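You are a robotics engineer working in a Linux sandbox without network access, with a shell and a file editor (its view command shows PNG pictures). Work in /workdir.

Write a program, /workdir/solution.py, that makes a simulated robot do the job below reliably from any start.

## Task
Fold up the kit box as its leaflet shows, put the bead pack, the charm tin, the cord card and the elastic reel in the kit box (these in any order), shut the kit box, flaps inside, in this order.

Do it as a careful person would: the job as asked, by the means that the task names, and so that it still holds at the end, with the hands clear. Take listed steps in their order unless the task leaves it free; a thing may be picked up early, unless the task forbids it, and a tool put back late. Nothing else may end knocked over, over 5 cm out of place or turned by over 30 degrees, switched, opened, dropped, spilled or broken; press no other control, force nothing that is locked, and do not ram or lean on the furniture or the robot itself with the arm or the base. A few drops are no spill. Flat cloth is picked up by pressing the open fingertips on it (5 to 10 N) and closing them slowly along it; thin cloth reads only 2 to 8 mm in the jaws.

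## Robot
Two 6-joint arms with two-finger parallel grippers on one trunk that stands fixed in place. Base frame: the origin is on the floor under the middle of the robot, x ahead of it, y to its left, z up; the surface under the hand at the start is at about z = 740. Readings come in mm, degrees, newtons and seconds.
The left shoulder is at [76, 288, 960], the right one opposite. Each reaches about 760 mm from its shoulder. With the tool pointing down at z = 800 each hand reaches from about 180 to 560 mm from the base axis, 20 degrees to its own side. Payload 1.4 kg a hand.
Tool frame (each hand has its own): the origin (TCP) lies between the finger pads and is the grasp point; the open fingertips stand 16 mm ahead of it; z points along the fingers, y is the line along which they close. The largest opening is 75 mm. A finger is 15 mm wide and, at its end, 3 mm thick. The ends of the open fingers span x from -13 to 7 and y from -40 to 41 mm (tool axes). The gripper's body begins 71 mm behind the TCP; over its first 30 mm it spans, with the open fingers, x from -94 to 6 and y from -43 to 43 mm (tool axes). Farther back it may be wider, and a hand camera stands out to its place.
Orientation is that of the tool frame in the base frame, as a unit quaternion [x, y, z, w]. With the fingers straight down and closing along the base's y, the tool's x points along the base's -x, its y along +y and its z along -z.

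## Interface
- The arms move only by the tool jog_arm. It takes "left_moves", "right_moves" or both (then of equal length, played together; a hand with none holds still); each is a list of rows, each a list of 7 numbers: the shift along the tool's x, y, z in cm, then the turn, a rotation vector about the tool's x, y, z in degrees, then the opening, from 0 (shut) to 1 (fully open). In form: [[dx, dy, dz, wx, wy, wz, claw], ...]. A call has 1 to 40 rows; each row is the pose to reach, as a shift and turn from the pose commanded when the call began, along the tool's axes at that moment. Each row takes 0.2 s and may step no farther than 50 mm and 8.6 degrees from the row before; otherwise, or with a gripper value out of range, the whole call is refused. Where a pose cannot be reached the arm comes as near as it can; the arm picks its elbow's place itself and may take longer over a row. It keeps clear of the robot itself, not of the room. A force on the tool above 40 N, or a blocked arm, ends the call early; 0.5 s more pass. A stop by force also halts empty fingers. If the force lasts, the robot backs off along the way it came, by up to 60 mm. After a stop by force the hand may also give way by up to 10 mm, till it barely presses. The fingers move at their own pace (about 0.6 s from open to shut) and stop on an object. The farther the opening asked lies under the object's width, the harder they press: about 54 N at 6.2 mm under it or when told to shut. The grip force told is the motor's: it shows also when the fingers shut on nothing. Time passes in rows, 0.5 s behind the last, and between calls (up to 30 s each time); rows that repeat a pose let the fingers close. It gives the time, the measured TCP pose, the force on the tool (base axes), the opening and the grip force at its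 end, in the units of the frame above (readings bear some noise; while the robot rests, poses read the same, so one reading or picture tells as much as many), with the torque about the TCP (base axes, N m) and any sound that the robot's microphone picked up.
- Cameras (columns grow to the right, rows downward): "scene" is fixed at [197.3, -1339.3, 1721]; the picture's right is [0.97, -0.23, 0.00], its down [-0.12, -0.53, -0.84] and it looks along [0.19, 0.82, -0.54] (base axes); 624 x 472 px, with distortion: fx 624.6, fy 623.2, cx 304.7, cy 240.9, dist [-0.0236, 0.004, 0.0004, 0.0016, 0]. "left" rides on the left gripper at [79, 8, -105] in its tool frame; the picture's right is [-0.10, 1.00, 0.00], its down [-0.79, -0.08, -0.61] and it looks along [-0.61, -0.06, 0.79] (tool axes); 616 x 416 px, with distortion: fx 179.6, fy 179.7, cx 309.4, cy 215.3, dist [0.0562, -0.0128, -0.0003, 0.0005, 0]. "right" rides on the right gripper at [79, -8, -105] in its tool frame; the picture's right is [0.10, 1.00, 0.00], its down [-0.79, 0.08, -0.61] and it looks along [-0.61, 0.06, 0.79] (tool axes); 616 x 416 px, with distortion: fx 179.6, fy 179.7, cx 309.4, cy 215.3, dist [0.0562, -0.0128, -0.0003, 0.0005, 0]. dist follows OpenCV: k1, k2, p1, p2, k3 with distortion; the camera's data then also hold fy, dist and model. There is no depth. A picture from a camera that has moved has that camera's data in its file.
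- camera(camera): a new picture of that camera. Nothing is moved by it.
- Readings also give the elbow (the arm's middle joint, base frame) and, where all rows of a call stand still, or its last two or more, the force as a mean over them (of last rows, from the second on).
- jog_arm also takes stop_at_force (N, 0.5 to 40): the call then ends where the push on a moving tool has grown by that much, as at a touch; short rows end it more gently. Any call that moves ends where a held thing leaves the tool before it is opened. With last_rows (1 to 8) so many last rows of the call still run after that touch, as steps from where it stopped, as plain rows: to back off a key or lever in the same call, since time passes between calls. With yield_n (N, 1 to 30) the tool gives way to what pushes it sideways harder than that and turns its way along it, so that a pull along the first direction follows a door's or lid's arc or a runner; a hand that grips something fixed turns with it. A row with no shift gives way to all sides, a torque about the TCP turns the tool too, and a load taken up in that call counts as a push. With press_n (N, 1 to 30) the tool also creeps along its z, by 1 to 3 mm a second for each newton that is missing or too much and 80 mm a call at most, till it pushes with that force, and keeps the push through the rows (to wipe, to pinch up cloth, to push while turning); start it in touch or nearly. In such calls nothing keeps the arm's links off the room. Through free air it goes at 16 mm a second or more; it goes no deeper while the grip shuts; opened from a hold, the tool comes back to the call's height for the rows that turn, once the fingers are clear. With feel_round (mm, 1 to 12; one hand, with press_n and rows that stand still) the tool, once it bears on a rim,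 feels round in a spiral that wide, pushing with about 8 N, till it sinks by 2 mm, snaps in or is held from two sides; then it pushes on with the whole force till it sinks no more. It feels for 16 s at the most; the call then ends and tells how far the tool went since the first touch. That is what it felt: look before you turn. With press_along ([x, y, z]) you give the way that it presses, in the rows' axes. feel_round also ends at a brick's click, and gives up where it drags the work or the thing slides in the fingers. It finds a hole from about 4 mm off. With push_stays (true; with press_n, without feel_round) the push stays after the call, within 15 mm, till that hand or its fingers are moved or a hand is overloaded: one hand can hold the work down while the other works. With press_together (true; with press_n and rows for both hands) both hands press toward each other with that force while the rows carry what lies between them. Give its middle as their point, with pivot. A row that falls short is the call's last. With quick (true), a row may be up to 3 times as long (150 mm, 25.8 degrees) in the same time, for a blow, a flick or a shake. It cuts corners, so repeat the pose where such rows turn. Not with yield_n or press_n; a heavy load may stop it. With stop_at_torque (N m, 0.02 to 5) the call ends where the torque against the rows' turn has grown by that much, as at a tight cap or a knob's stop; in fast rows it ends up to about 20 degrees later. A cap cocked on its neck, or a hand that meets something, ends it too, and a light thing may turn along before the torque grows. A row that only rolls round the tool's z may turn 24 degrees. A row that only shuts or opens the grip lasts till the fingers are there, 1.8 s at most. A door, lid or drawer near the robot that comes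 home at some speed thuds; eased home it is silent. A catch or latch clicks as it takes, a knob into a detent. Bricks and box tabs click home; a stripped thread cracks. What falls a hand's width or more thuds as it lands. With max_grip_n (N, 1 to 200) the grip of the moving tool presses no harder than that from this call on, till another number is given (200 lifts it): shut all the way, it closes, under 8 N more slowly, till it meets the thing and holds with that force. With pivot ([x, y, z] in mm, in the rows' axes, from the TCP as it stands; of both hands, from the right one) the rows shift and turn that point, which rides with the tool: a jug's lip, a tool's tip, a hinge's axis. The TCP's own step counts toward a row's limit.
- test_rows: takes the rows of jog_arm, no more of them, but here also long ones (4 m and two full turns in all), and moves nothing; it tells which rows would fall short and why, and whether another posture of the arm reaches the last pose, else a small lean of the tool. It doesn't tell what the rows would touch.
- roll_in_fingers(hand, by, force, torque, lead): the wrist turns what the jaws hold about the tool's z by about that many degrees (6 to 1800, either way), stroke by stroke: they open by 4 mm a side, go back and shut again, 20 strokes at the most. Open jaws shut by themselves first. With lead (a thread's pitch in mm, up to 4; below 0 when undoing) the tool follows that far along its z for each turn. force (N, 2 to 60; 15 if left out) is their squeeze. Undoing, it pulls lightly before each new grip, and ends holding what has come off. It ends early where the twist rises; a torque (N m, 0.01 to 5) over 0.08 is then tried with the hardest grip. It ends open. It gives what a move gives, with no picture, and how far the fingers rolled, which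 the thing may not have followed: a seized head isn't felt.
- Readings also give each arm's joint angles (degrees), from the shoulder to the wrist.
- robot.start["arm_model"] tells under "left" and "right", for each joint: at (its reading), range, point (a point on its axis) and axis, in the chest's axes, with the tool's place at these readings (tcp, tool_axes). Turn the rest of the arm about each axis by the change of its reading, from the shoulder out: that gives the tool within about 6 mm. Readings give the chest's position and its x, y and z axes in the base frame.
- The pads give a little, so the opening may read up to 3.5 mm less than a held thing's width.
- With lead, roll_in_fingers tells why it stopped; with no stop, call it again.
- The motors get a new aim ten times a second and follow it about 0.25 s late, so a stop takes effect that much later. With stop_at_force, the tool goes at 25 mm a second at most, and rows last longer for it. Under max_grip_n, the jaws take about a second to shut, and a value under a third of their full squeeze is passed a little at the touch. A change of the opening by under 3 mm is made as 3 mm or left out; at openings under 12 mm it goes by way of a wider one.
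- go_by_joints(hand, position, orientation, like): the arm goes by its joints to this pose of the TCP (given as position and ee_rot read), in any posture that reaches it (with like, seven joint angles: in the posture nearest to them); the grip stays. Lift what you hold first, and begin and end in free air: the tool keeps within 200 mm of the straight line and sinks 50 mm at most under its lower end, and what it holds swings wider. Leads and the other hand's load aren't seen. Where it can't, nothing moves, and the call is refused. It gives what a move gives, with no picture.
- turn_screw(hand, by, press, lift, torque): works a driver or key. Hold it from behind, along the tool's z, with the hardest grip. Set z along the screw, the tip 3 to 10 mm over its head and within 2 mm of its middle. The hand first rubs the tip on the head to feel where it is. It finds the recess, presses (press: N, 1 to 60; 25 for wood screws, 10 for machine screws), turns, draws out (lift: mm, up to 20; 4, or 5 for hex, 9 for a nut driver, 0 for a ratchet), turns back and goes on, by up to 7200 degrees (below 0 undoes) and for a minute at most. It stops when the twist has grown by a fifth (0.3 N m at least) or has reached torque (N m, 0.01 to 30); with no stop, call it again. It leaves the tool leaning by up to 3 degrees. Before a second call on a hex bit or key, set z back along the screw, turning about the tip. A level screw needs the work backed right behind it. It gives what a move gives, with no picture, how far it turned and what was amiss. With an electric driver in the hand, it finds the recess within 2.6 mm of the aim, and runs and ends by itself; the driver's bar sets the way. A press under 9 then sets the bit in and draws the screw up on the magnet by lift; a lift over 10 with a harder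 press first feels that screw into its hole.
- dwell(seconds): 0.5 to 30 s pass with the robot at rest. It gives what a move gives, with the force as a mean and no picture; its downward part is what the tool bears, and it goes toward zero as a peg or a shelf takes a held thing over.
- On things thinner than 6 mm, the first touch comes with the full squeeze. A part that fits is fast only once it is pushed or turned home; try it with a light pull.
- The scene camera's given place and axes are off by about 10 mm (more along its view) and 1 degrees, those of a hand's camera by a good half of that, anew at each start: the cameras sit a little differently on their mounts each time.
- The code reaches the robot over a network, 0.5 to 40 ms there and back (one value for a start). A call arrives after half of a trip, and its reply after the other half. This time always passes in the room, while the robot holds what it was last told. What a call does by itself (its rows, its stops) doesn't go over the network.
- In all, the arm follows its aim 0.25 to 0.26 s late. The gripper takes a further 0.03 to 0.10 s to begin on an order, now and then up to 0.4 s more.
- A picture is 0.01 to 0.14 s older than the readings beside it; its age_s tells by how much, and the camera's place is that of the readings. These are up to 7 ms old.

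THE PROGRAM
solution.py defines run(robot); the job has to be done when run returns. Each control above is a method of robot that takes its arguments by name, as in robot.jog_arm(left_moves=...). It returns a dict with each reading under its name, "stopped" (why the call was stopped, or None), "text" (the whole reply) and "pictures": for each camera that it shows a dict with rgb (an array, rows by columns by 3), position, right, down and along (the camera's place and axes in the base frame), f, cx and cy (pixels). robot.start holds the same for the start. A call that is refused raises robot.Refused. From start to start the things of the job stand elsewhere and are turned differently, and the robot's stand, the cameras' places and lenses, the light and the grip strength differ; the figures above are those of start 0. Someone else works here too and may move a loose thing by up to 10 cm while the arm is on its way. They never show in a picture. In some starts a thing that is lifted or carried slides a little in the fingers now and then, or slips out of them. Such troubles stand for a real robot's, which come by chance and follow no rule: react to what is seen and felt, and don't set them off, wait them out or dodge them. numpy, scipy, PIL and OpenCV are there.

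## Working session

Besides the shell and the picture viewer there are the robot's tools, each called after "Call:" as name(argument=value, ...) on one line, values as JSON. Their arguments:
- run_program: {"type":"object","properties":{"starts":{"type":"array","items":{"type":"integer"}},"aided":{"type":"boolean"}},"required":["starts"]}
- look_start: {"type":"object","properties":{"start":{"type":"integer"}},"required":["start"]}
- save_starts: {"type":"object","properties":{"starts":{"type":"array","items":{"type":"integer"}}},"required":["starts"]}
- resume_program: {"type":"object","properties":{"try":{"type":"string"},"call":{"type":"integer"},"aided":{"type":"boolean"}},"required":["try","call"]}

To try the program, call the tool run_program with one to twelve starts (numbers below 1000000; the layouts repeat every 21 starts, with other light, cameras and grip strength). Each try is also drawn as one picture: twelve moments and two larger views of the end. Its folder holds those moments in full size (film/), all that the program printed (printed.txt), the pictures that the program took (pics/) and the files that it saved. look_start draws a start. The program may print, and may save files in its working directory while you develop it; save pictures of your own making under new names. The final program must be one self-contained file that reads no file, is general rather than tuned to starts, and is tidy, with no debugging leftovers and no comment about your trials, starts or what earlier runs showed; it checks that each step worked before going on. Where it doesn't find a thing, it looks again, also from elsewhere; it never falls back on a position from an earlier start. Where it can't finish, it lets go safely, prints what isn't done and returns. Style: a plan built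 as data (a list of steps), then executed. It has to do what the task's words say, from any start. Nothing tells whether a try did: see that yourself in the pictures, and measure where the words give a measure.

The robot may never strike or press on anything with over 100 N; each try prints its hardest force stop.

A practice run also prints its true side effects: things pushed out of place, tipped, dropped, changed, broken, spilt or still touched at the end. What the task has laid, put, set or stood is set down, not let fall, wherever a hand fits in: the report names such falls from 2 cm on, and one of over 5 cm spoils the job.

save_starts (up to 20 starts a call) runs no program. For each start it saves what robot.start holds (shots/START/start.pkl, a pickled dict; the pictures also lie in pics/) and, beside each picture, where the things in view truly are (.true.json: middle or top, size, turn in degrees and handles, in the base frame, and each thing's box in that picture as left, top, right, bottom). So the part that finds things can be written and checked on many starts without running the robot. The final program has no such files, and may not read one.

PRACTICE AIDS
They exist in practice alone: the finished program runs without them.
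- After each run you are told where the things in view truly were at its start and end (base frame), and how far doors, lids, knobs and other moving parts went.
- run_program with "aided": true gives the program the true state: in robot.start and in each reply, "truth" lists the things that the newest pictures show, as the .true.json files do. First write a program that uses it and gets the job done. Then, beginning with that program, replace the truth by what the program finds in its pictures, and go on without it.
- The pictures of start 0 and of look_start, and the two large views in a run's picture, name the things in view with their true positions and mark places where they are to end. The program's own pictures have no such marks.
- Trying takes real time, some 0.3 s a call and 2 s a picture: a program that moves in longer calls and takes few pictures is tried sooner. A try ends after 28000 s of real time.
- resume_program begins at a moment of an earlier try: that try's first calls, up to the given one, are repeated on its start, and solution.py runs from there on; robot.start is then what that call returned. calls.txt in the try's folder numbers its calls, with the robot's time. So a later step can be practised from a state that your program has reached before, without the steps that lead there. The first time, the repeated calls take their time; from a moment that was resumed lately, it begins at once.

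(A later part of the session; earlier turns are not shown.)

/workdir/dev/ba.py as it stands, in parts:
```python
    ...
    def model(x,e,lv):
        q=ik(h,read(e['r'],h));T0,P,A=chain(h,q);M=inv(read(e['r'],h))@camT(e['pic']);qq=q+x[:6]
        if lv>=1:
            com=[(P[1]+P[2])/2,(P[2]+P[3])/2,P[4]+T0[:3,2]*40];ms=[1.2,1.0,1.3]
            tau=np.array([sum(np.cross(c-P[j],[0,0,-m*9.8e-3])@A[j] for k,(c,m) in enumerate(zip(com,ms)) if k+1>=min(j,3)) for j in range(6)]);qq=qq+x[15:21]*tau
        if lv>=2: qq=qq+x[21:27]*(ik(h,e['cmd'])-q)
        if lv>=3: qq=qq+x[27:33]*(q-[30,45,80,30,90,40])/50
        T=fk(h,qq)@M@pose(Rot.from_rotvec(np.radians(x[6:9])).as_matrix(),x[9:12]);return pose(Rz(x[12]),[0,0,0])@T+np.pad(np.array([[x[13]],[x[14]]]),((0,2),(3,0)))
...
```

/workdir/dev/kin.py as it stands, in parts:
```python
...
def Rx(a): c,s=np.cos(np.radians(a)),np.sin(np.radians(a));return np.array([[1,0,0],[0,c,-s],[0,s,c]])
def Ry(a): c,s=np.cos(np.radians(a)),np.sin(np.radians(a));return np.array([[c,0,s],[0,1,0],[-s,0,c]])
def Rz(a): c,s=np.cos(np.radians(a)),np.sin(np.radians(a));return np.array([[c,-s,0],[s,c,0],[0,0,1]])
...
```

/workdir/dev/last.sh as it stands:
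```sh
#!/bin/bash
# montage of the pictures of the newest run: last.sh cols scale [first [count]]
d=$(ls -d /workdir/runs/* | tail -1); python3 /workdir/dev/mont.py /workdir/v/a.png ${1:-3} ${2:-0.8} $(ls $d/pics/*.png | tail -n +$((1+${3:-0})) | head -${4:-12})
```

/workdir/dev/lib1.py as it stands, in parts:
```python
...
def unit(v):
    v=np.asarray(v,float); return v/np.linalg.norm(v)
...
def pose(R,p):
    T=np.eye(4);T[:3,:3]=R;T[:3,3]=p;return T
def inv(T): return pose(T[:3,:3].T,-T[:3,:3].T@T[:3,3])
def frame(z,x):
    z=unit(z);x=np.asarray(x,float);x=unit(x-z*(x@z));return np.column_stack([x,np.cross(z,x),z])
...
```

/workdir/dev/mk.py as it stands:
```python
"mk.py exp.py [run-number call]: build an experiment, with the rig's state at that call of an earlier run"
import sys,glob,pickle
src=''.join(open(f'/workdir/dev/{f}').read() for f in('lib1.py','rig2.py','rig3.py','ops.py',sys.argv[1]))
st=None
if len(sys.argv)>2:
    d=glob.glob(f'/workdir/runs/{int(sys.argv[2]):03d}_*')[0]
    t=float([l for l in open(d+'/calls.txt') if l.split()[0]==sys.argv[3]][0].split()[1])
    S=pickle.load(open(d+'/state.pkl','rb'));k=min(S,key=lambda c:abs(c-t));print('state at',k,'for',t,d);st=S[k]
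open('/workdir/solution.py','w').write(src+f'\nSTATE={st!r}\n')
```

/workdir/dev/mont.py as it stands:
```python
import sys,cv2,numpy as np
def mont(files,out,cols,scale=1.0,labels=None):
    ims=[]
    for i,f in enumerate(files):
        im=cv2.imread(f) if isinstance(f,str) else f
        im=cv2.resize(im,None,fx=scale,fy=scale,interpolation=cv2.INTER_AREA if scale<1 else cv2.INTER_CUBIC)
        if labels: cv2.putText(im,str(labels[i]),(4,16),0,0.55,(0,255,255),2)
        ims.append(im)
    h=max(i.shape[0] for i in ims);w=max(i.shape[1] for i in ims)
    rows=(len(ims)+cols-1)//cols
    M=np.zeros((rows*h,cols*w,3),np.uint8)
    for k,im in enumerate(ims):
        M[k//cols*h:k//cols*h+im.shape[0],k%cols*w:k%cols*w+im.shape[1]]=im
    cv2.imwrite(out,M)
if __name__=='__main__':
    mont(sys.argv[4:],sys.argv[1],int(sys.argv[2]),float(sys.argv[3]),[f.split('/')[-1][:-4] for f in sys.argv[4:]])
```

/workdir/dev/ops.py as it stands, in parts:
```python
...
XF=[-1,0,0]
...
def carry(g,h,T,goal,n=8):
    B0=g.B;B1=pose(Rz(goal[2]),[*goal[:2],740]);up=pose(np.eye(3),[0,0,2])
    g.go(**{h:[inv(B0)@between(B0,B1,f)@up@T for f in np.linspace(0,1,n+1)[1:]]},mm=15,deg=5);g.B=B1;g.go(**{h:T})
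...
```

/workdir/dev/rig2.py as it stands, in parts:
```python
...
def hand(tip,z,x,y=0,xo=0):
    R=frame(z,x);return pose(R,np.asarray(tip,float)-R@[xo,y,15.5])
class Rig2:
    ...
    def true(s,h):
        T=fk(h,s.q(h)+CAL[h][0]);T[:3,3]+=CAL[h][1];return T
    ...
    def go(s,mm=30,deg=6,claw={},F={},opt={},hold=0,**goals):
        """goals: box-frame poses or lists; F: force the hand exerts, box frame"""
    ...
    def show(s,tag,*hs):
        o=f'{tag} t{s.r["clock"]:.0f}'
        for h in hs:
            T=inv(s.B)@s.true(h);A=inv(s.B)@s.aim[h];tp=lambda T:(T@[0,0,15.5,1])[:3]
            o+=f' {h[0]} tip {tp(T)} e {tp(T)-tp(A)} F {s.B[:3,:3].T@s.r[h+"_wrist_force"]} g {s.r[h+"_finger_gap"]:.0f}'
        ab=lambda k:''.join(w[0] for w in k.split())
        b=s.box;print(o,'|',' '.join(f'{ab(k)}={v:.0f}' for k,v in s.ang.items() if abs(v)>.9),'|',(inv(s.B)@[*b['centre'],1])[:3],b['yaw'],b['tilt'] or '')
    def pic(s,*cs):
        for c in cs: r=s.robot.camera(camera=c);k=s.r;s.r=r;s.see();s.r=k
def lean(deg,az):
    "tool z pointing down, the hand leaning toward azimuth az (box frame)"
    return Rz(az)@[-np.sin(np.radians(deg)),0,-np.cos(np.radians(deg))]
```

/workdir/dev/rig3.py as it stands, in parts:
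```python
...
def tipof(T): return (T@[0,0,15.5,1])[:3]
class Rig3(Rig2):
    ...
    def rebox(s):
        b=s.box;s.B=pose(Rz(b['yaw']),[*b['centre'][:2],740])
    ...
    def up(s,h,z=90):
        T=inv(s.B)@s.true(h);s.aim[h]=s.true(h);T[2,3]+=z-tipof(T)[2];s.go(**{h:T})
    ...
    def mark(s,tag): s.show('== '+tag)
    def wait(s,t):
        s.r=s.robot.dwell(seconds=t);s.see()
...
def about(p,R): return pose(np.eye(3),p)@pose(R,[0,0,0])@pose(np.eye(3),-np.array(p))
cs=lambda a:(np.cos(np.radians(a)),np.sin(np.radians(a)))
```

View /workdir/runs/025_start19/film.png

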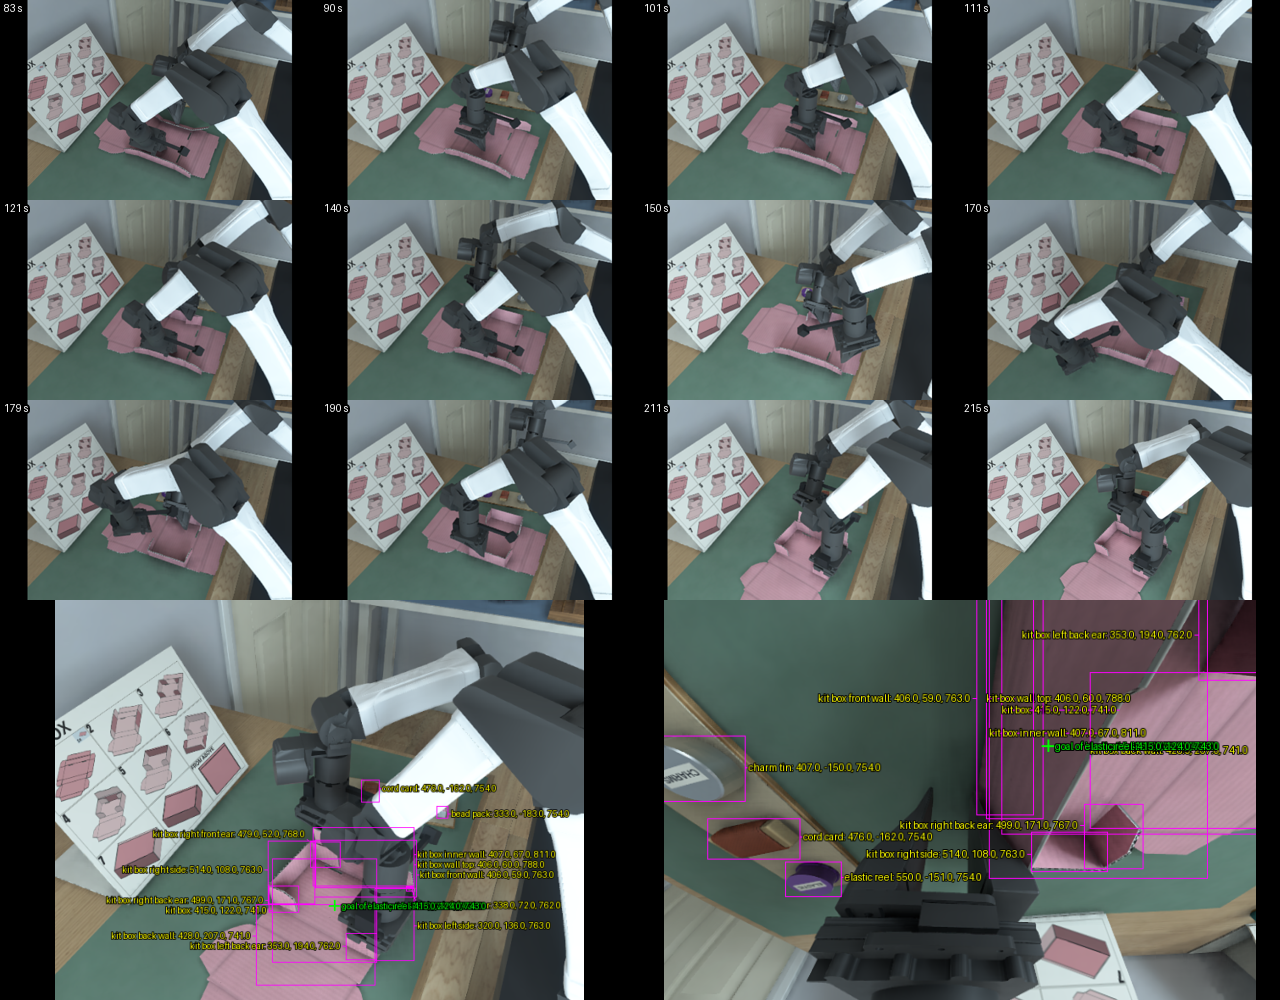

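```bash
cd /workdir
cat >> dev/ops.py <<'E'
def follow(g,h,T):
    "box frame from the hand that grips it at T (box frame)"
    M=g.true(h)@inv(T);yaw=np.degrees(np.arctan2(M[1,0],M[0,0]));p=tipof(g.true(h))-Rz(yaw)@tipof(T)
    g.B=pose(Rz(yaw),[p[0],p[1],740])
def trace(g,h,path,s0,s1,step,f,fmax,holder=None,grip=None,N=18,tag=''):
    "path(s)->(contact point, push direction, hand pose, gap)"
    s=s0;stall=0;T0=None
    for i in range(40):
        b=min(s+step,s1);p,n,T,gap=path(b);n=unit(n+path(s)[1]);kw={h:T};F={h:f*n}
        if holder: kw[holder]=inv(g.B)@g.aim[holder];F[holder]=np.array([-f*n[0]*.5,-f*n[1]*.5,-N])
        g.go(**kw,F=F,claw={h:gap/75},mm=6)
        if holder: follow(g,holder,grip)
        q=(inv(g.B)@g.true(h)@inv(T)@[*p,1])[:3];S=np.arange(s-20,b+25,1.);D=[np.linalg.norm(path(t)[0]-q) for t in S];c=S[np.argmin(D)]
        print(f'{tag} aim{b:.0f} got{c:.0f} off{q-path(c)[0]} f{f:.1f} g{g.r[h+"_finger_gap"]:.0f}',' '.join(f"{k[0]}{k.split()[-1][0]}={g.ang[k]:.0f}" for k in g.watch),(inv(g.B)@[*g.box['centre'],1])[:3])
        stall=stall+1 if c<s+step/4 and f>=fmax else 0
        f=np.clip(f+(p-q)@n*.25+.2,0,fmax);s=c
        if s>s1-4 or stall>1: break
    return s
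def front_path(s,x=10,pitch=15):
    a=min(s,90);phi=s-a;r=np.interp(a,[10,70],[24,31])
    d=lambda t:np.array([0,-cs(t)[0],cs(t)[1]]);n=d(a+phi+90)
    p=np.array([x,-64,1.5])+43*d(a)+7*d(a+phi/2)+r*d(a+phi)-np.interp(a,[10,55],[15,3])*n
    l=np.interp(s,[50,90,135,180,225],[50,35,30,15,0]);gap=max(0,min((phi-10)*1.2,(p[1]-1.5+67.5)/cs(l)[0]+max(0,90-phi)*.5));gap*=gap>12
    R=Ry(-pitch*np.clip((s-50)/80,0,1))@frame(lean(l,270),XF)
    return p,n,hand(p,R[:,2],R[:,0],y=gap/2+1.5,xo=4),gap
E
cat > dev/e22.py <<'E'
def run(robot):
    g=Rig3(robot);g.pic('left');g.watch=['front wall','wall top','inner wall','right side']
    g.rebox();T=inv(g.B)@g.aim['left'];carry(g,'left',T,(405,90,-10));g.pic('left');g.rebox();G=inv(g.B)@g.true('left');T=inv(g.B)@g.aim['left']
    H=lambda p,l,gap=0:hand(p,lean(l,270),XF,y=gap/2+1.5)
    g.go(left=about([0,260,0],Rx(-5.5))@T,right=H([10,-175,60],50),claw=dict(right=0));g.go(right=H([10,-168,9],50));g.show('lifted','left','right')
    g.go(right=H([10,-140,8],50),mm=8);g.go(left=T,right=H([10,-140,8],50),F=dict(left=[0,-2,-6],right=[0,2,2]),mm=5,hold=2);g.show('lowered','left','right')
    follow(g,'left',G)
    s=trace(g,'right',front_path,12,90,13,2.5,6,'left',G,tag='wall');g.mark('wall up')
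    s=trace(g,'right',front_path,s,250,14,4,10,'left',G,tag='roll');g.pic('left');g.mark('rolled')
    R=Ry(-15)@frame([0,0,-1],XF);Q=hand([10,-60,15],R[:,2],R[:,0],xo=4)
    g.go(right=Q,claw=dict(right=0),hold=5);g.show('squeezed','right');g.pic('left','right');g.mark('squeezed')
    g.go(right=Q,claw=dict(right=.5),hold=5);g.show('opened','right');g.pic('left','right')
E
python3 dev/mk.py e22.py 25 126
```

```text
state at 194.4 for 194.4 /workdir/runs/025_start19
```

Call:
resume_program(try="025_start19", call=126, aided=true)

```text
start 19: the program ran to its end; ended at 228 s after 35 calls; force stops 0; side effects: kit box inner is still touched; kit box left side is still touched; picture: runs/026_start19/film.png
truly, at the start (base frame, mm): kit box middle [462.0, 67.0, 741.0], turned -93.0 degrees; bead pack middle [333.0, -183.0, 754.0], turned -81.0 degrees; kit box inside top [464.0, 67.0, 743.0], turned -93.0 degrees; charm tin middle [402.0, -173.0, 754.0], turned -81.0 degrees; cord card middle [476.0, -162.0, 754.0], turned -81.0 degrees; elastic reel middle [550.0, -151.0, 754.0], turned -81.0 degrees; beige goods board middle [442.0, -167.0, 743.0], turned -81.0 degrees; kit box inner wall middle [327.0, 74.0, 741.0], turned to 0.0 degrees (shut 90.0, open 0.0); kit box wall top middle [351.0, 73.0, 741.0], turned to -0.0 degrees (shut 90.0, open 0.0); kit box front wall middle [376.0, 72.0, 741.0], turned to -0.0 degrees (shut 90.0, open 0.0); kit box right front ear middle [367.0, -46.0, 741.0], turned to -0.0 degrees (shut 90.0, open 0.0); kit box left front ear middle [381.0, 190.0, 741.0], turned to -0.0 degrees (shut 90.0, open 0.0); kit box right side middle [455.0, -51.0, 741.0], turned to 0.0 degrees (shut 90.0, open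 0.0); kit box left side middle [469.0, 185.0, 741.0], turned to 0.0 degrees (shut 90.0, open 0.0); kit box right back ear middle [540.0, -56.0, 741.0], turned to 0.0 degrees (shut 90.0, open 0.0); kit box back wall middle [548.0, 62.0, 741.0], turned to -0.0 degrees (shut 90.0, open 0.0)
truly, at the end (base frame, mm): kit box middle [402.0, 92.0, 741.0], turned -10.0 degrees; kit box inside top [402.0, 94.0, 743.0], turned -10.0 degrees; charm tin middle [402.0, -173.0, 754.0], turned -81.0 degrees; cord card middle [476.0, -162.0, 754.0], turned -81.0 degrees; elastic reel middle [550.0, -151.0, 754.0], turned -81.0 degrees; kit box inner wall middle [393.0, 44.0, 770.0], turned to 83.7 degrees (shut 90.0, open 0.0); kit box front wall middle [391.0, 28.0, 763.0], turned to 87.0 degrees (shut 90.0, open 0.0); kit box wall top middle [391.0, 30.0, 786.0], turned to 67.0 degrees (shut 90.0, open 0.0); kit box left side middle [307.0, 108.0, 763.0], turned to 91.3 degrees (shut 90.0, open 0.0); kit box left back ear middle [341.0, 165.0, 762.0], turned to 88.0 degrees (shut 90.0, open 0.0); kit box right side middle [497.0, 76.0, 763.0], turned to 88.0 degrees (shut 90.0, open 0.0); kit box back wall middle [416.0, 177.0, 741.0], turned to 0.0 degrees (shut 90.0, open 0.0); kit box right back ear middle [484.0, 140.0, 764.0], turned to 90.0 degrees (shut 90.0, open 0.0); kit box left lid wing middle [324.0, 277.0, 742.0], turned to 0.3 degrees (shut 90.0, open 0.0); kit box lid middle [430.0, 256.0, 742.0], turned to 0.1 degrees (shut 90.0, open 0.0); beige goods board middle [442.0, -167.0, 743.0], turned -81.0 degrees
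truly, parts that move: kit box inner wall turns from 90 (shut) to 0 (open) degrees: 0 at the start, 0 to 111.4 on the way, 83.7 at the end; kit box wall top turns from 90 (shut) to 0 (open) degrees: -0 at the start, -0 to 93.5 on the way, 67 at the end; kit box front wall turns from 90 (shut) to 0 (open) degrees: -0 at the start, -0 to 91.4 on the way, 87 at the end; kit box right front ear turns from 90 (shut) to 0 (open) degrees: -0 at the start, -0 to 99.8 on the way, 89.3 at the end; kit box left front ear turns from 90 (shut) to 0 (open) degrees: -0 at the start, -0 to 107.5 on the way, 89.5 at the end; kit box right side turns from 90 (shut) to 0 (open) degrees: 0 at the start, 0 to 90.1 on the way, 88 at the end; kit box left side turns from 90 (shut) to 0 (open) degrees: 0 at the start, 0 to 92.1 on the way, 91.3 at the end; kit box right back ear turns from 90 (shut) to 0 (open) degrees: 0 at the start, 0 to 90.2 on the way, 90 at the end
 -2.7 -1. ] g 0 | iw=5 wt=6 fw=11 rfe=84 lfe=84 rs=80 ls=91 rbe=90 lbe=88 rlw=1 l=1 | [-6.4  1.9  2. ] -10.0 
wall aim25 got26 off[2.3 0.8 0.6] f2.5 g0 fw=17 wt=8 iw=7 rs=80 [0.6 0.3 2. ]
wall aim39 got38 off[ 2.5  0.6 -0.4] f2.1 g0 fw=28 wt=9 iw=7 rs=80 [0.6 0.3 1. ]
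wall aim51 got50 off[0.3 0.1 0.8] f2.7 g0 fw=40 wt=8 iw=7 rs=80 [0.4 0.3 4. ]
wall aim63 got65 off[-1.4 -1.   0.5] f3.1 g0 fw=55 wt=8 iw=7 rs=80 [0.3 0.4 3. ]
wall aim78 got79 off[-1.7 -0.8  0.9] f2.8 g0 fw=70 wt=8 iw=7 rs=80 [0.2 0.4 3. ]
wall aim90 got91 off[-1.4  0.  -0. ] f2.7 g0 fw=82 wt=8 iw=6 rs=80 [0.1 0.4 1. ]
== wall up t211 | iw=6 wt=8 fw=82 rfe=88 lfe=89 rs=80 ls=91 rbe=90 lbe=88 rlw=1 | [0.1 0.4 1. ] -10.0 
roll aim105 got107 off[-5.5 -0.  -0.4] f4.0 g0 fw=89 wt=7 iw=6 rs=80 [0.1 0.5 1. ]
roll aim121 got118 off[-5.5 -1.4 -4.1] f3.9 g25 fw=91 wt=11 iw=9 rs=80 [0.1 0.5 1. ]
roll aim132 got129 off[-6.3 -1.1 -1.8] f4.5 g39 fw=91 wt=17 iw=12 rs=80 [0.1 0.4 1. ]
roll aim143 got141 off[-6.4  0.1  0.1] f5.1 g50 fw=91 wt=28 iw=13 rs=80 [-0.   0.2  1. ]
roll aim155 got159 off[-6.3 -0.4 -0.3] f5.6 g50 fw=91 wt=45 iw=13 rs=80 [-0.1  0.2  1. ]
roll aim173 got177 off[-6.4 -1.3 -0.1] f5.2 g43 fw=91 wt=59 iw=15 rs=82 [-0.1 -0.   1. ]
roll aim191 got204 off[-7.  -8.6  1.9] f4.8 g39 fw=82 wt=94 iw=14 rs=90 [-0.2 -0.4  1. ]
roll aim218 got209 off[ -7.3 -11.1   3.7] f3.5 g36 fw=82 wt=93 iw=17 rs=90 [ 0.2 -0.2  1. ]
roll aim223 got210 off[ -7.5 -11.5   4. ] f4.3 g34 fw=82 wt=92 iw=18 rs=90 [0.2 0.1 1. ]
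roll aim224 got211 off[ -7.4 -12.1   4.4] f5.5 g34 fw=82 wt=92 iw=19 rs=90 [0.1 0.  1. ]
roll aim225 got214 off[ -7.6 -12.4   5.4] f6.6 g34 fw=82 wt=91 iw=20 rs=90 [ 0.  -0.1  1. ]
roll aim228 got216 off[ -6.9 -12.8   6. ] f7.5 g32 fw=82 wt=91 iw=21 rs=90 [ 0.1 -0.3  1. ]
roll aim230 got220 off[ -6.1 -12.8   7.2] f8.4 g31 fw=82 wt=89 iw=25 rs=90 [-0.3  0.1  1. ]
roll aim234 got248 off[-5.6 -5.4  8.6] f9.2 g29 fw=87 wt=81 iw=69 rs=90 [-0.  -0.8  1. ]
== rolled t224 | iw=70 wt=83 fw=88 rfe=89 lfe=90 rs=90 ls=92 rbe=90 lbe=88 rlw=1 | [-0.  -0.8  1. ] -10.0 
squeezed t226 r tip [ 14.7 -60.6  16.4] e [ 0.8 -0.6  0.4] F [ 3.8  4.4 -0.2] g 8 | iw=111 wt=69 fw=90 rfe=90 lfe=90 rs=88 ls=91 rbe=90 lbe=88 rlw=1 | [ 1.9 -0.4  2. ] -10.0 
== squeezed t226 | iw=111 wt=69 fw=90 rfe=90 lfe=90 rs=88 ls=91 rbe=90 lbe=88 rlw=1 | [ 1.9 -0.4  2. ] -10.0 
opened t228 r tip [ 16.9 -57.5  16.9] e [3.  2.5 0.9] F [ 1.4  3.2 -0.6] g 37 | iw=84 wt=67 fw=87 rfe=89 lfe=90 rs=88 ls=91 rbe=90 lbe=88 rlw=1 | [ 1.9 -0.4  1. ] -10.0
```

```bash
cd /workdir
grep -n "22[0-9]\.[0-9] s" runs/026_start19/calls.txt | tr '\n' ';'
cat > dev/e23.py <<'E'
def run(robot):
    g=Rig3(robot)
    R=Ry(-15)@frame([0,0,-1],XF);Q=lambda gap,z:hand([10,-66+gap/2,z],R[:,2],R[:,0],xo=4)
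    for gap,z,f in((20,24,8),(15,21,8),(12,20,10),(12,17,14)):
        g.go(right=Q(gap,z),F=dict(right=[0,0,-f]),claw=dict(right=gap/75),hold=2,mm=4);g.show(f'sq{gap}','right');print(g.r['right_grasp_force'])
    for N,z,f in((8,15,18),(15,12,25),(30,10,30)):
        g.go(right=Q(9,z),F=dict(right=[0,0,-f]),claw=dict(right=0),hold=6,mm=4,opt=dict(max_grip_n=N));g.show(f'N{N}','right');print(g.r['right_grasp_force'])
    g.pic('left')
    g.go(right=Q(9,20),claw=dict(right=.5),hold=5);g.show('opened','right');g.pic('left','right')
E
python3 dev/mk.py e23.py 26 $(awk '$2>=223.5 && $4=="jog_arm"{print $1; exit}' runs/026_start19/calls.txt)
```

```text
150:150 220.5 s jog_arm;151:151 221.3 s jog_arm;152:152 222.5 s jog_arm;153:153 223.2 s jog_arm;154:154 224.5 s jog_arm;155:155 224.5 s camera;156:156 226.3 s jog_arm;157:157 226.3 s camera;158:158 226.3 s camera;159:159 228.2 s jog_arm;160:160 228.2 s camera;161:161 228.3 s camera;state at 224.5 for 224.5 /workdir/runs/026_start19
```

Call:
resume_program(try="026_start19", call=154, aided=true)

```text
start 19: the program ran to its end; ended at 239 s after 11 calls; force stops 0; side effects: kit box left side is still touched; picture: runs/027_start19/film.png
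truly, at the start (base frame, mm): kit box middle [462.0, 67.0, 741.0], turned -93.0 degrees; bead pack middle [333.0, -183.0, 754.0], turned -81.0 degrees; kit box inside top [464.0, 67.0, 743.0], turned -93.0 degrees; charm tin middle [402.0, -173.0, 754.0], turned -81.0 degrees; cord card middle [476.0, -162.0, 754.0], turned -81.0 degrees; elastic reel middle [550.0, -151.0, 754.0], turned -81.0 degrees; beige goods board middle [442.0, -167.0, 743.0], turned -81.0 degrees; kit box inner wall middle [327.0, 74.0, 741.0], turned to 0.0 degrees (shut 90.0, open 0.0); kit box wall top middle [351.0, 73.0, 741.0], turned to -0.0 degrees (shut 90.0, open 0.0); kit box front wall middle [376.0, 72.0, 741.0], turned to -0.0 degrees (shut 90.0, open 0.0); kit box right front ear middle [367.0, -46.0, 741.0], turned to -0.0 degrees (shut 90.0, open 0.0); kit box left front ear middle [381.0, 190.0, 741.0], turned to -0.0 degrees (shut 90.0, open 0.0); kit box right side middle [455.0, -51.0, 741.0], turned to 0.0 degrees (shut 90.0, open 0.0); kit box left side middle [469.0, 185.0, 741.0], turned to 0.0 degrees (shut 90.0, open 0.0); kit box right back ear middle [540.0, -56.0, 741.0], turned to 0.0 degrees (shut 90.0, open 0.0); kit box back wall middle [548.0, 62.0, 741.0], turned to -0.0 degrees (shut 90.0, open 0.0)
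truly, at the end (base frame, mm): kit box middle [401.0, 91.0, 742.0], turned -10.0 degrees; bead pack middle [333.0, -183.0, 754.0], turned -81.0 degrees; kit box inside top [401.0, 93.0, 743.0], turned -10.0 degrees; charm tin middle [402.0, -173.0, 754.0], turned -81.0 degrees; cord card middle [476.0, -162.0, 754.0], turned -81.0 degrees; elastic reel middle [550.0, -151.0, 754.0], turned -81.0 degrees; kit box front wall middle [389.0, 28.0, 763.0], turned to 89.6 degrees (shut 90.0, open 0.0); kit box inner wall middle [391.0, 35.0, 765.0], turned to 105.3 degrees (shut 90.0, open 0.0); kit box wall top middle [390.0, 31.0, 786.0], turned to 73.4 degrees (shut 90.0, open 0.0); kit box left side middle [306.0, 108.0, 763.0], turned to 91.1 degrees (shut 90.0, open 0.0); kit box left back ear middle [341.0, 164.0, 762.0], turned to 88.0 degrees (shut 90.0, open 0.0); kit box right side middle [496.0, 74.0, 763.0], turned to 88.3 degrees (shut 90.0, open 0.0); kit box back wall middle [416.0, 175.0, 741.0], turned to 0.0 degrees (shut 90.0, open 0.0); kit box right back ear middle [483.0, 138.0, 764.0], turned to 90.0 degrees (shut 90.0, open 0.0); kit box left lid wing middle [324.0, 276.0, 742.0], turned to 0.3 degrees (shut 90.0, open 0.0); kit box lid middle [430.0, 255.0, 742.0], turned to 0.1 degrees (shut 90.0, open 0.0)
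truly, parts that move: kit box inner wall turns from 90 (shut) to 0 (open) degrees: 0 at the start, 0 to 108.5 on the way, 105.3 at the end; kit box wall top turns from 90 (shut) to 0 (open) degrees: -0 at the start, -0 to 93.5 on the way, 73.4 at the end; kit box front wall turns from 90 (shut) to 0 (open) degrees: -0 at the start, -0 to 91.4 on the way, 89.6 at the end; kit box right front ear turns from 90 (shut) to 0 (open) degrees: -0 at the start, -0 to 99.8 on the way, 89.6 at the end; kit box left front ear turns from 90 (shut) to 0 (open) degrees: -0 at the start, -0 to 107.5 on the way, 89.6 at the end; kit box right side turns from 90 (shut) to 0 (open) degrees: 0 at the start, 0 to 90.1 on the way, 88.3 at the end; kit box left side turns from 90 (shut) to 0 (open) degrees: 0 at the start, 0 to 92.1 on the way, 91.1 at the end; kit box right back ear turns from 90 (shut) to 0 (open) degrees: 0 at the start, 0 to 90.1 on the way, 90 at the end
sq20 t226 r tip [ 11.7 -59.2  15.9] e [-2.2 -3.2 -9.2] F [1.6 3.3 3.9] g 20 | iw=85 wt=77 fw=88 rfe=89 lfe=90 rs=88 ls=91 rbe=90 lbe=88 rlw=1 | [ 1.  -1.8  1. ] -10.0 
1.0
sq15 t228 r tip [ 12.1 -60.8  12.6] e [-1.7 -2.3 -9.4] F [0.7 1.  2.8] g 15 | iw=96 wt=74 fw=89 rfe=90 lfe=90 rs=88 ls=91 rbe=90 lbe=88 rlw=1 | [ 1.  -1.8  1. ] -10.0 
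1.0
sq12 t230 r tip [ 11.1 -63.4   7.5] e [ -2.8  -3.4 -13.5] F [0.3 2.5 3.7] g 12 | iw=108 wt=70 fw=90 rfe=90 lfe=90 rs=88 ls=91 rbe=90 lbe=88 rlw=1 | [ 1.  -1.8  1. ] -10.0 
1.1
sq12 t231 r tip [  9.1 -64.3   1. ] e [ -4.7  -4.3 -17. ] F [-2.2 -1.4 10.7] g 12 | iw=108 wt=70 fw=90 rfe=90 lfe=90 rs=88 ls=91 rbe=90 lbe=88 rlw=1 | [ 1.  -1.8  1. ] -10.0 
0.6
N8 t233 r tip [  8.6 -64.    0.5] e [ -5.3  -2.5 -15.6] F [ 2.   3.6 14. ] g 9 | iw=108 wt=72 fw=90 rfe=90 lfe=90 rs=88 ls=91 rbe=90 lbe=88 rlw=1 | [ 1.  -1.8  1. ] -10.0 
37.5
N15 t234 r tip [  6.3 -65.3  -3. ] e [ -7.6  -3.8 -16. ] F [-0.7 -0.4 23.2] g 9 | iw=108 wt=72 fw=90 rfe=90 lfe=90 rs=88 ls=91 rbe=90 lbe=88 rlw=1 | [ 1.  -1.8  1. ] -10.0 
37.8
N30 t236 r tip [  4.6 -66.6  -6.5] e [ -9.3  -5.1 -17.5] F [ 0.1  3.7 27.7] g 9 | iw=108 wt=72 fw=90 rfe=90 lfe=90 rs=88 ls=91 rbe=90 lbe=88 rlw=1 | [ 1.  -1.8  1. ] -10.0 
37.6
opened t239 r tip [ 16.2 -65.6  17.6] e [ 2.3 -4.1 -3.4] F [ 1.  -0.4 -3.7] g 38 | iw=105 wt=73 fw=90 rfe=90 lfe=90 rs=88 ls=91 rbe=90 lbe=88 rlw=1 | [ 1.  -1.8  2. ] -10.0
```

```bash
cd /workdir; bash dev/last.sh 2 1.3 1 2; tail -3 runs/027_start19/calls.txt; grep -c '!!' runs/027_start19/printed.txt; cat > dev/e24.py <<'E'
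def run(robot):
    g=Rig3(robot);g.rebox()
    g.up('right',70)
    R=Ry(-15)@frame(lean(15,270),XF);Q=lambda z:hand([20,-60,z],R[:,2],R[:,0],xo=4)
    g.go(right=Q(65),claw=dict(right=0),hold=2,opt=dict(max_grip_n=200));g.go(right=Q(47),mm=5)
    for f in(4,8,14,22,30):
        g.go(right=Q(46),F=dict(right=[0,0,-f]),hold=3);g.show(f'press{f}','right')
    print(g.r['text'],list(g.r))
    g.up('right',80);g.pic('right','left');g.show('off')
E
python3 dev/mk.py e24.py 27 163
```

```text
163 238.6 s jog_arm
164 238.6 s camera
165 238.6 s camera
0
state at 238.6 for 238.6 /workdir/runs/027_start19
```

View /workdir/v/a.png

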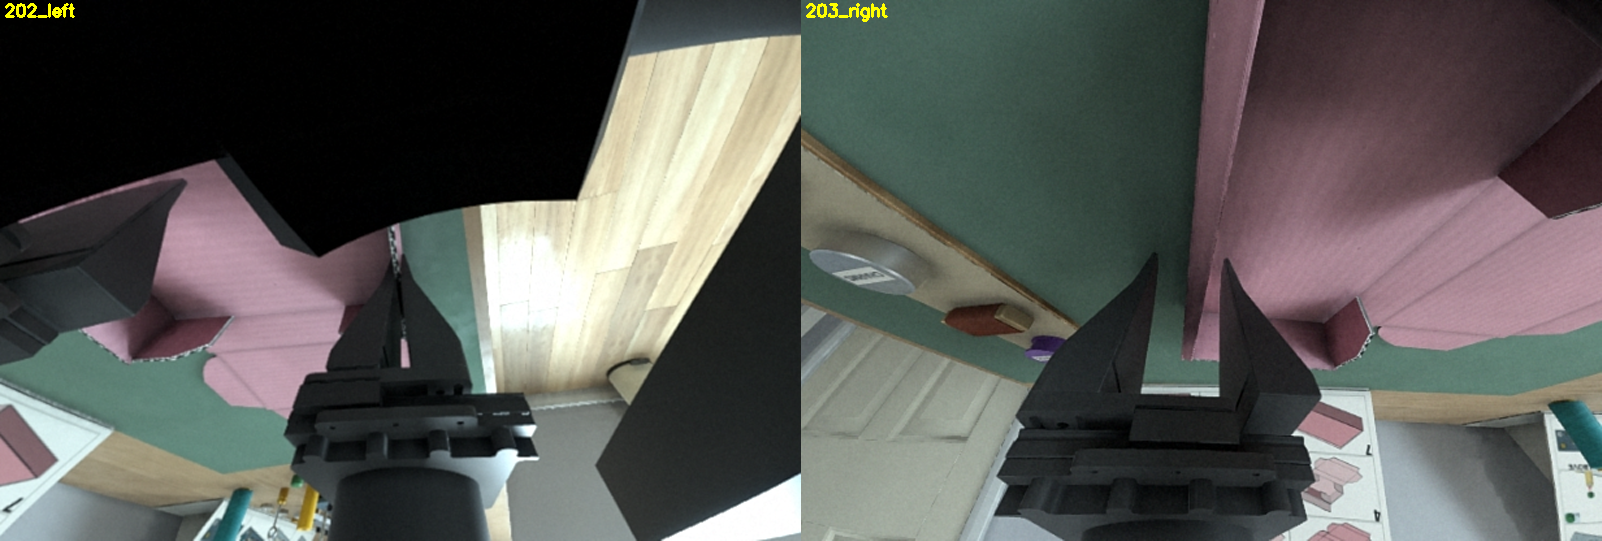

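Call:
resume_program(try="027_start19", call=163, aided=true)

```text
start 19: the program ran to its end; ended at 251 s after 11 calls; force stops 0; side effects: kit box front is still touched; kit box inner is still touched; kit box left side is still touched; picture: runs/028_start19/film.png
truly, at the start (base frame, mm): kit box middle [462.0, 67.0, 741.0], turned -93.0 degrees; bead pack middle [333.0, -183.0, 754.0], turned -81.0 degrees; kit box inside top [464.0, 67.0, 743.0], turned -93.0 degrees; charm tin middle [402.0, -173.0, 754.0], turned -81.0 degrees; cord card middle [476.0, -162.0, 754.0], turned -81.0 degrees; elastic reel middle [550.0, -151.0, 754.0], turned -81.0 degrees; beige goods board middle [442.0, -167.0, 743.0], turned -81.0 degrees; kit box inner wall middle [327.0, 74.0, 741.0], turned to 0.0 degrees (shut 90.0, open 0.0); kit box wall top middle [351.0, 73.0, 741.0], turned to -0.0 degrees (shut 90.0, open 0.0); kit box front wall middle [376.0, 72.0, 741.0], turned to -0.0 degrees (shut 90.0, open 0.0); kit box right front ear middle [367.0, -46.0, 741.0], turned to -0.0 degrees (shut 90.0, open 0.0); kit box left front ear middle [381.0, 190.0, 741.0], turned to -0.0 degrees (shut 90.0, open 0.0); kit box right side middle [455.0, -51.0, 741.0], turned to 0.0 degrees (shut 90.0, open 0.0); kit box left side middle [469.0, 185.0, 741.0], turned to 0.0 degrees (shut 90.0, open 0.0); kit box right back ear middle [540.0, -56.0, 741.0], turned to 0.0 degrees (shut 90.0, open 0.0); kit box back wall middle [548.0, 62.0, 741.0], turned to -0.0 degrees (shut 90.0, open 0.0)
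truly, at the end (base frame, mm): kit box middle [409.0, 66.0, 752.0], turned -14.0 degrees; bead pack middle [333.0, -183.0, 754.0], turned -81.0 degrees; kit box inside top [409.0, 68.0, 753.0], turned -14.0 degrees; charm tin middle [402.0, -173.0, 754.0], turned -81.0 degrees; cord card middle [476.0, -162.0, 754.0], turned -81.0 degrees; elastic reel middle [550.0, -151.0, 754.0], turned -81.0 degrees; kit box left side middle [314.0, 90.0, 764.0], turned to 91.8 degrees (shut 90.0, open 0.0); kit box wall top middle [390.0, 9.0, 798.0], turned to 51.5 degrees (shut 90.0, open 0.0); kit box inner wall middle [393.0, 13.0, 778.0], turned to 122.6 degrees (shut 90.0, open 0.0); kit box front wall middle [391.0, 5.0, 774.0], turned to 90.5 degrees (shut 90.0, open 0.0); kit box left back ear middle [352.0, 144.0, 764.0], turned to 87.9 degrees (shut 90.0, open 0.0); kit box right side middle [501.0, 44.0, 782.0], turned to 88.3 degrees (shut 90.0, open 0.0); kit box back wall middle [429.0, 150.0, 751.0], turned to 2.1 degrees (shut 90.0, open 0.0); kit box right back ear middle [491.0, 109.0, 779.0], turned to 90.0 degrees (shut 90.0, open 0.0); kit box left lid wing middle [344.0, 256.0, 743.0], turned to 1.2 degrees (shut 90.0, open 0.0); beige goods board middle [442.0, -167.0, 743.0], turned -81.0 degrees
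truly, parts that move: kit box inner wall turns from 90 (shut) to 0 (open) degrees: 0 at the start, 0 to 122.6 on the way, 122.6 at the end; kit box wall top turns from 90 (shut) to 0 (open) degrees: -0 at the start, -0 to 80.8 on the way, 51.5 at the end; kit box front wall turns from 90 (shut) to 0 (open) degrees: -0 at the start, -0 to 90.5 on the way, 90.5 at the end; kit box right front ear turns from 90 (shut) to 0 (open) degrees: -0 at the start, -0 to -0 on the way, -0 at the end; kit box left front ear turns from 90 (shut) to 0 (open) degrees: -0 at the start, -0 to 89.9 on the way, 89.9 at the end; kit box right side turns from 90 (shut) to 0 (open) degrees: 0 at the start, 0 to 90.1 on the way, 88.3 at the end; kit box left side turns from 90 (shut) to 0 (open) degrees: 0 at the start, 0 to 92.1 on the way, 91.8 at the end; kit box right back ear turns from 90 (shut) to 0 (open) degrees: 0 at the start, 0 to 90.1 on the way, 90 at the end
press4 t244 r tip [ 29.6 -70.6  29.7] e [  5.8 -10.6 -17.3] F [1.4 5.9 1.6] g 12 | iw=117 wt=55 fw=90 rfe=90 lfe=90 rs=88 ls=92 rbe=90 lbe=88 rlw=1 | [  8.2 -11.8   6. ] -11.0 3
press8 t245 r tip [ 28.8 -70.8  28.5] e [  5.  -10.8 -18.6] F [1.6 4.9 4.4] g 12 | iw=118 wt=55 fw=90 rfe=90 lfe=90 rs=88 ls=92 rbe=90 lbe=88 rlw=1 | [  7.2 -11.9   6. ] -11.0 3
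press14 t246 r tip [ 27.4 -70.5  25.2] e [  3.5 -10.5 -21.8] F [3.6 6.3 8.8] g 12 | iw=118 wt=54 fw=90 rfe=90 lfe=90 rs=88 ls=91 rbe=90 lbe=88 rlw=1 | [  7.2 -11.9   4. ] -11.0 2
press22 t248 r tip [ 27.  -71.7  19.6] e [  3.1 -11.7 -27.5] F [ 2.2  4.3 17.2] g 12 | iw=117 wt=54 fw=90 rfe=90 lfe=90 rs=88 ls=89 rbe=90 lbe=88 rlw=1 | [  7.2 -11.9   2. ] -11.0 
press30 t249 r tip [ 24.1 -74.3  15.9] e [  0.3 -14.3 -31.2] F [ 1.5  4.5 25.7] g 12 | iw=117 wt=54 fw=90 rfe=90 lfe=90 rs=88 ls=89 rbe=90 lbe=88 rlw=1 | [  7.2 -11.9   2. ] -11.0 
clock: 249.0
left_position: [309.3, 106.7, 775.7]
left_ee_rot: [-0.627, 0.778, -0.028, -0.004]
left_wrist_force: [-2.9, -2.1, 18.1]
left_mean force: [-2.58, -2.72, 17.56]
left_torque: [0.02, 0.12, -0.11]
left_finger_gap: 2.0
left_grasp_force: 58.6
left_joint angles: [29.2, 22.6, 0.0, 130.0, 24.7, 88.4, 107.1]
left_elbow: [166.0, 241.0, 1203.9]
right_position: [401.1, 25.0, 780.9]
right_ee_rot: [0.075, 0.975, 0.123, 0.167]
right_wrist_force: [2.3, 4.2, 25.7]
right_mean force: [2.75, 4.3, 25.35]
right_torque: [-1.21, 0.91, -0.58]
right_finger_gap: 11.9
right_grasp_force: 57.8
right_joint angles: [40.9, 41.0, 0.0, 97.8, 17.4, 93.6, 48.9]
right_elbow: [206.0, -173.1, 1158.9]
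right joints allow a turn about the tool's z of: [70.0, -170.0]
chest position: [-0.4, -0.0, 960.1]
chest axes: [[1.0, 0.0, 0.0005], [0.0, 1.0, 0.0], [-0.0005, 0.0, 1.0]] ['stopped', 'text', 'clock', 'left_position', 'left_ee_rot', 'left_wrist_force', 'left_mean force', 'left_torque', 'left_finger_gap', 'left_grasp_force', 'left_joint angles', 'left_elbow', 'right_position', 'right_ee_rot', 'right_wrist_force', 'right_mean force', 'right_torque', 'right_finger_gap', 'right_grasp_force', 'right_joint angles', 'right_elbow', "right joints allow a turn about the tool's z of", 'chest position', 'chest axes', 'truth', 'pictures']
off t250 | iw=123 wt=52 fw=90 rfe=90 lfe=90 rs=88 ls=92 rbe=90 bw=2 lbe=88 llw=1 rlw=1 | [ 12.2 -23.2  12. ] -14.0 5
```

```bash
cd /workdir
cat > dev/e24.py <<'E'
def run(robot):
    g=Rig3(robot);g.rebox()
    T=inv(g.B)@g.true('left');g.go(left=T,claw=dict(left=.3),hold=3,opt=dict(max_grip_n=200));g.up('left',90);g.go(left=hand([-60,150,130],lean(20,90),XF));g.pic('left');g.show('free','right')
    g.up('right',70)
    R=Ry(-15)@frame(lean(10,270),XF);Q=lambda z:hand([10,-60.5,z],R[:,2],R[:,0],xo=4)
    g.go(right=Q(65),claw=dict(right=0),hold=2);g.go(right=Q(49),mm=5)
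    for f in(3,7,14,22,30):
        g.go(right=Q(47),F=dict(right=[0,0,-f]),hold=3);g.show(f'press{f}','right')
    g.up('right',80);g.pic('right','left');g.show('off');g.wait(20);g.show('later')
E
python3 dev/mk.py e24.py 27 163
```

```text
state at 238.6 for 238.6 /workdir/runs/027_start19
```

Call:
resume_program(try="027_start19", call=163, aided=true)

```text
start 19: the program ran to its end; ended at 277 s after 16 calls; force stops 0; side effects: none; picture: runs/029_start19/film.png
truly, at the start (base frame, mm): kit box middle [462.0, 67.0, 741.0], turned -93.0 degrees; bead pack middle [333.0, -183.0, 754.0], turned -81.0 degrees; kit box inside top [464.0, 67.0, 743.0], turned -93.0 degrees; charm tin middle [402.0, -173.0, 754.0], turned -81.0 degrees; cord card middle [476.0, -162.0, 754.0], turned -81.0 degrees; elastic reel middle [550.0, -151.0, 754.0], turned -81.0 degrees; beige goods board middle [442.0, -167.0, 743.0], turned -81.0 degrees; kit box inner wall middle [327.0, 74.0, 741.0], turned to 0.0 degrees (shut 90.0, open 0.0); kit box wall top middle [351.0, 73.0, 741.0], turned to -0.0 degrees (shut 90.0, open 0.0); kit box front wall middle [376.0, 72.0, 741.0], turned to -0.0 degrees (shut 90.0, open 0.0); kit box right front ear middle [367.0, -46.0, 741.0], turned to -0.0 degrees (shut 90.0, open 0.0); kit box left front ear middle [381.0, 190.0, 741.0], turned to -0.0 degrees (shut 90.0, open 0.0); kit box right side middle [455.0, -51.0, 741.0], turned to 0.0 degrees (shut 90.0, open 0.0); kit box left side middle [469.0, 185.0, 741.0], turned to 0.0 degrees (shut 90.0, open 0.0); kit box right back ear middle [540.0, -56.0, 741.0], turned to 0.0 degrees (shut 90.0, open 0.0); kit box back wall middle [548.0, 62.0, 741.0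], turned to -0.0 degrees (shut 90.0, open 0.0)
truly, at the end (base frame, mm): kit box middle [401.0, 91.0, 742.0], turned -10.0 degrees; bead pack middle [333.0, -183.0, 754.0], turned -81.0 degrees; kit box inside top [401.0, 93.0, 743.0], turned -10.0 degrees; charm tin middle [402.0, -173.0, 754.0], turned -81.0 degrees; cord card middle [476.0, -162.0, 754.0], turned -81.0 degrees; elastic reel middle [550.0, -151.0, 754.0], turned -81.0 degrees; kit box wall top middle [390.0, 31.0, 785.0], turned to 80.8 degrees (shut 90.0, open 0.0); kit box inner wall middle [391.0, 35.0, 765.0], turned to 98.2 degrees (shut 90.0, open 0.0); kit box front wall middle [389.0, 28.0, 763.0], turned to 89.4 degrees (shut 90.0, open 0.0); kit box left front ear middle [322.0, 43.0, 763.0], turned to 89.6 degrees (shut 90.0, open 0.0); kit box left side middle [306.0, 108.0, 763.0], turned to 90.3 degrees (shut 90.0, open 0.0); kit box right side middle [496.0, 74.0, 763.0], turned to 88.7 degrees (shut 90.0, open 0.0); kit box left lid wing middle [324.0, 276.0, 742.0], turned to 0.3 degrees (shut 90.0, open 0.0); kit box left back ear middle [341.0, 164.0, 763.0], turned to 88.0 degrees (shut 90.0, open 0.0); kit box lid middle [430.0, 255.0, 742.0], turned to 0.2 degrees (shut 90.0, open 0.0); kit box right back ear middle [483.0, 138.0, 764.0], turned to 90.0 degrees (shut 90.0, open 0.0)
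truly, parts that move: kit box inner wall turns from 90 (shut) to 0 (open) degrees: 0 at the start, 0 to 105.3 on the way, 98.2 at the end; kit box wall top turns from 90 (shut) to 0 (open) degrees: -0 at the start, -0 to 80.8 on the way, 80.8 at the end; kit box front wall turns from 90 (shut) to 0 (open) degrees: -0 at the start, -0 to 90.6 on the way, 89.4 at the end; kit box right front ear turns from 90 (shut) to 0 (open) degrees: -0 at the start, -0 to -0 on the way, -0 at the end; kit box left front ear turns from 90 (shut) to 0 (open) degrees: -0 at the start, -0 to 90 on the way, 89.6 at the end; kit box right side turns from 90 (shut) to 0 (open) degrees: 0 at the start, 0 to 88.7 on the way, 88.7 at the end; kit box left side turns from 90 (shut) to 0 (open) degrees: 0 at the start, 0 to 91.1 on the way, 90.3 at the end; kit box right back ear turns from 90 (shut) to 0 (open) degrees: 0 at the start, 0 to 90 on the way, 90 at the end
free t245 r tip [ 17.7 -64.   18.1] e [ 4.4 -4.4 -2.9] F [ 0.3 -0.9 -2.6] g 38 | iw=105 wt=73 fw=90 rfe=90 lfe=90 rs=88 ls=91 rbe=90 lbe=88 rlw=1 | [ 0. -0.  2.] -10.0 
press3 t250 r tip [ 12.1 -62.8  46.6] e [-1.8 -2.3 -1.5] F [-2.7 -3.8  4.7] g 0 | iw=104 wt=75 fw=90 rfe=90 lfe=90 rs=88 ls=91 rbe=90 lbe=88 rlw=1 | [ 0. -0.  2.] -10.0 
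press7 t251 r tip [ 11.9 -62.8  45.3] e [-2.  -2.3 -2.8] F [-0.6 -0.2 10.6] g 0 | iw=101 wt=77 fw=90 rfe=90 lfe=90 rs=88 ls=91 rbe=90 lbe=88 rlw=1 | [ 0. -0.  2.] -10.0 
  !! ['heard: click, click']
press14 t252 r tip [ 10.9 -63.2  43.3] e [-2.9 -2.7 -4.8] F [-0.6  0.3 16.7] g 0 | iw=98 wt=81 fw=90 rfe=90 lfe=90 rs=89 ls=90 rbe=90 lbe=88 rlw=1 | [ 0. -0.  2.] -10.0 
press22 t254 r tip [  9.3 -63.7  40.6] e [-4.5 -3.2 -7.4] F [-2.  -2.4 24.6] g 0 | iw=98 wt=81 fw=90 rfe=90 lfe=90 rs=89 ls=90 rbe=90 lbe=88 rlw=1 | [ 0. -0.  2.] -10.0 
press30 t255 r tip [  5.9 -65.9  33.5] e [ -7.9  -5.4 -14.5] F [-1.5 -0.2 30.8] g 0 | iw=98 wt=81 fw=91 rfe=90 lfe=90 rs=89 ls=90 rbe=90 lbe=88 rlw=1 | [ 0. -0.  2.] -10.0 
off t256 | iw=98 wt=81 fw=89 rfe=90 lfe=90 rs=89 ls=90 rbe=90 lbe=88 rlw=1 | [ 0. -0.  2.] -10.0 
later t277 | iw=98 wt=81 fw=89 rfe=90 lfe=90 rs=89 ls=90 rbe=90 lbe=88 rlw=1 | [ 0. -0.  2.] -10.0
```

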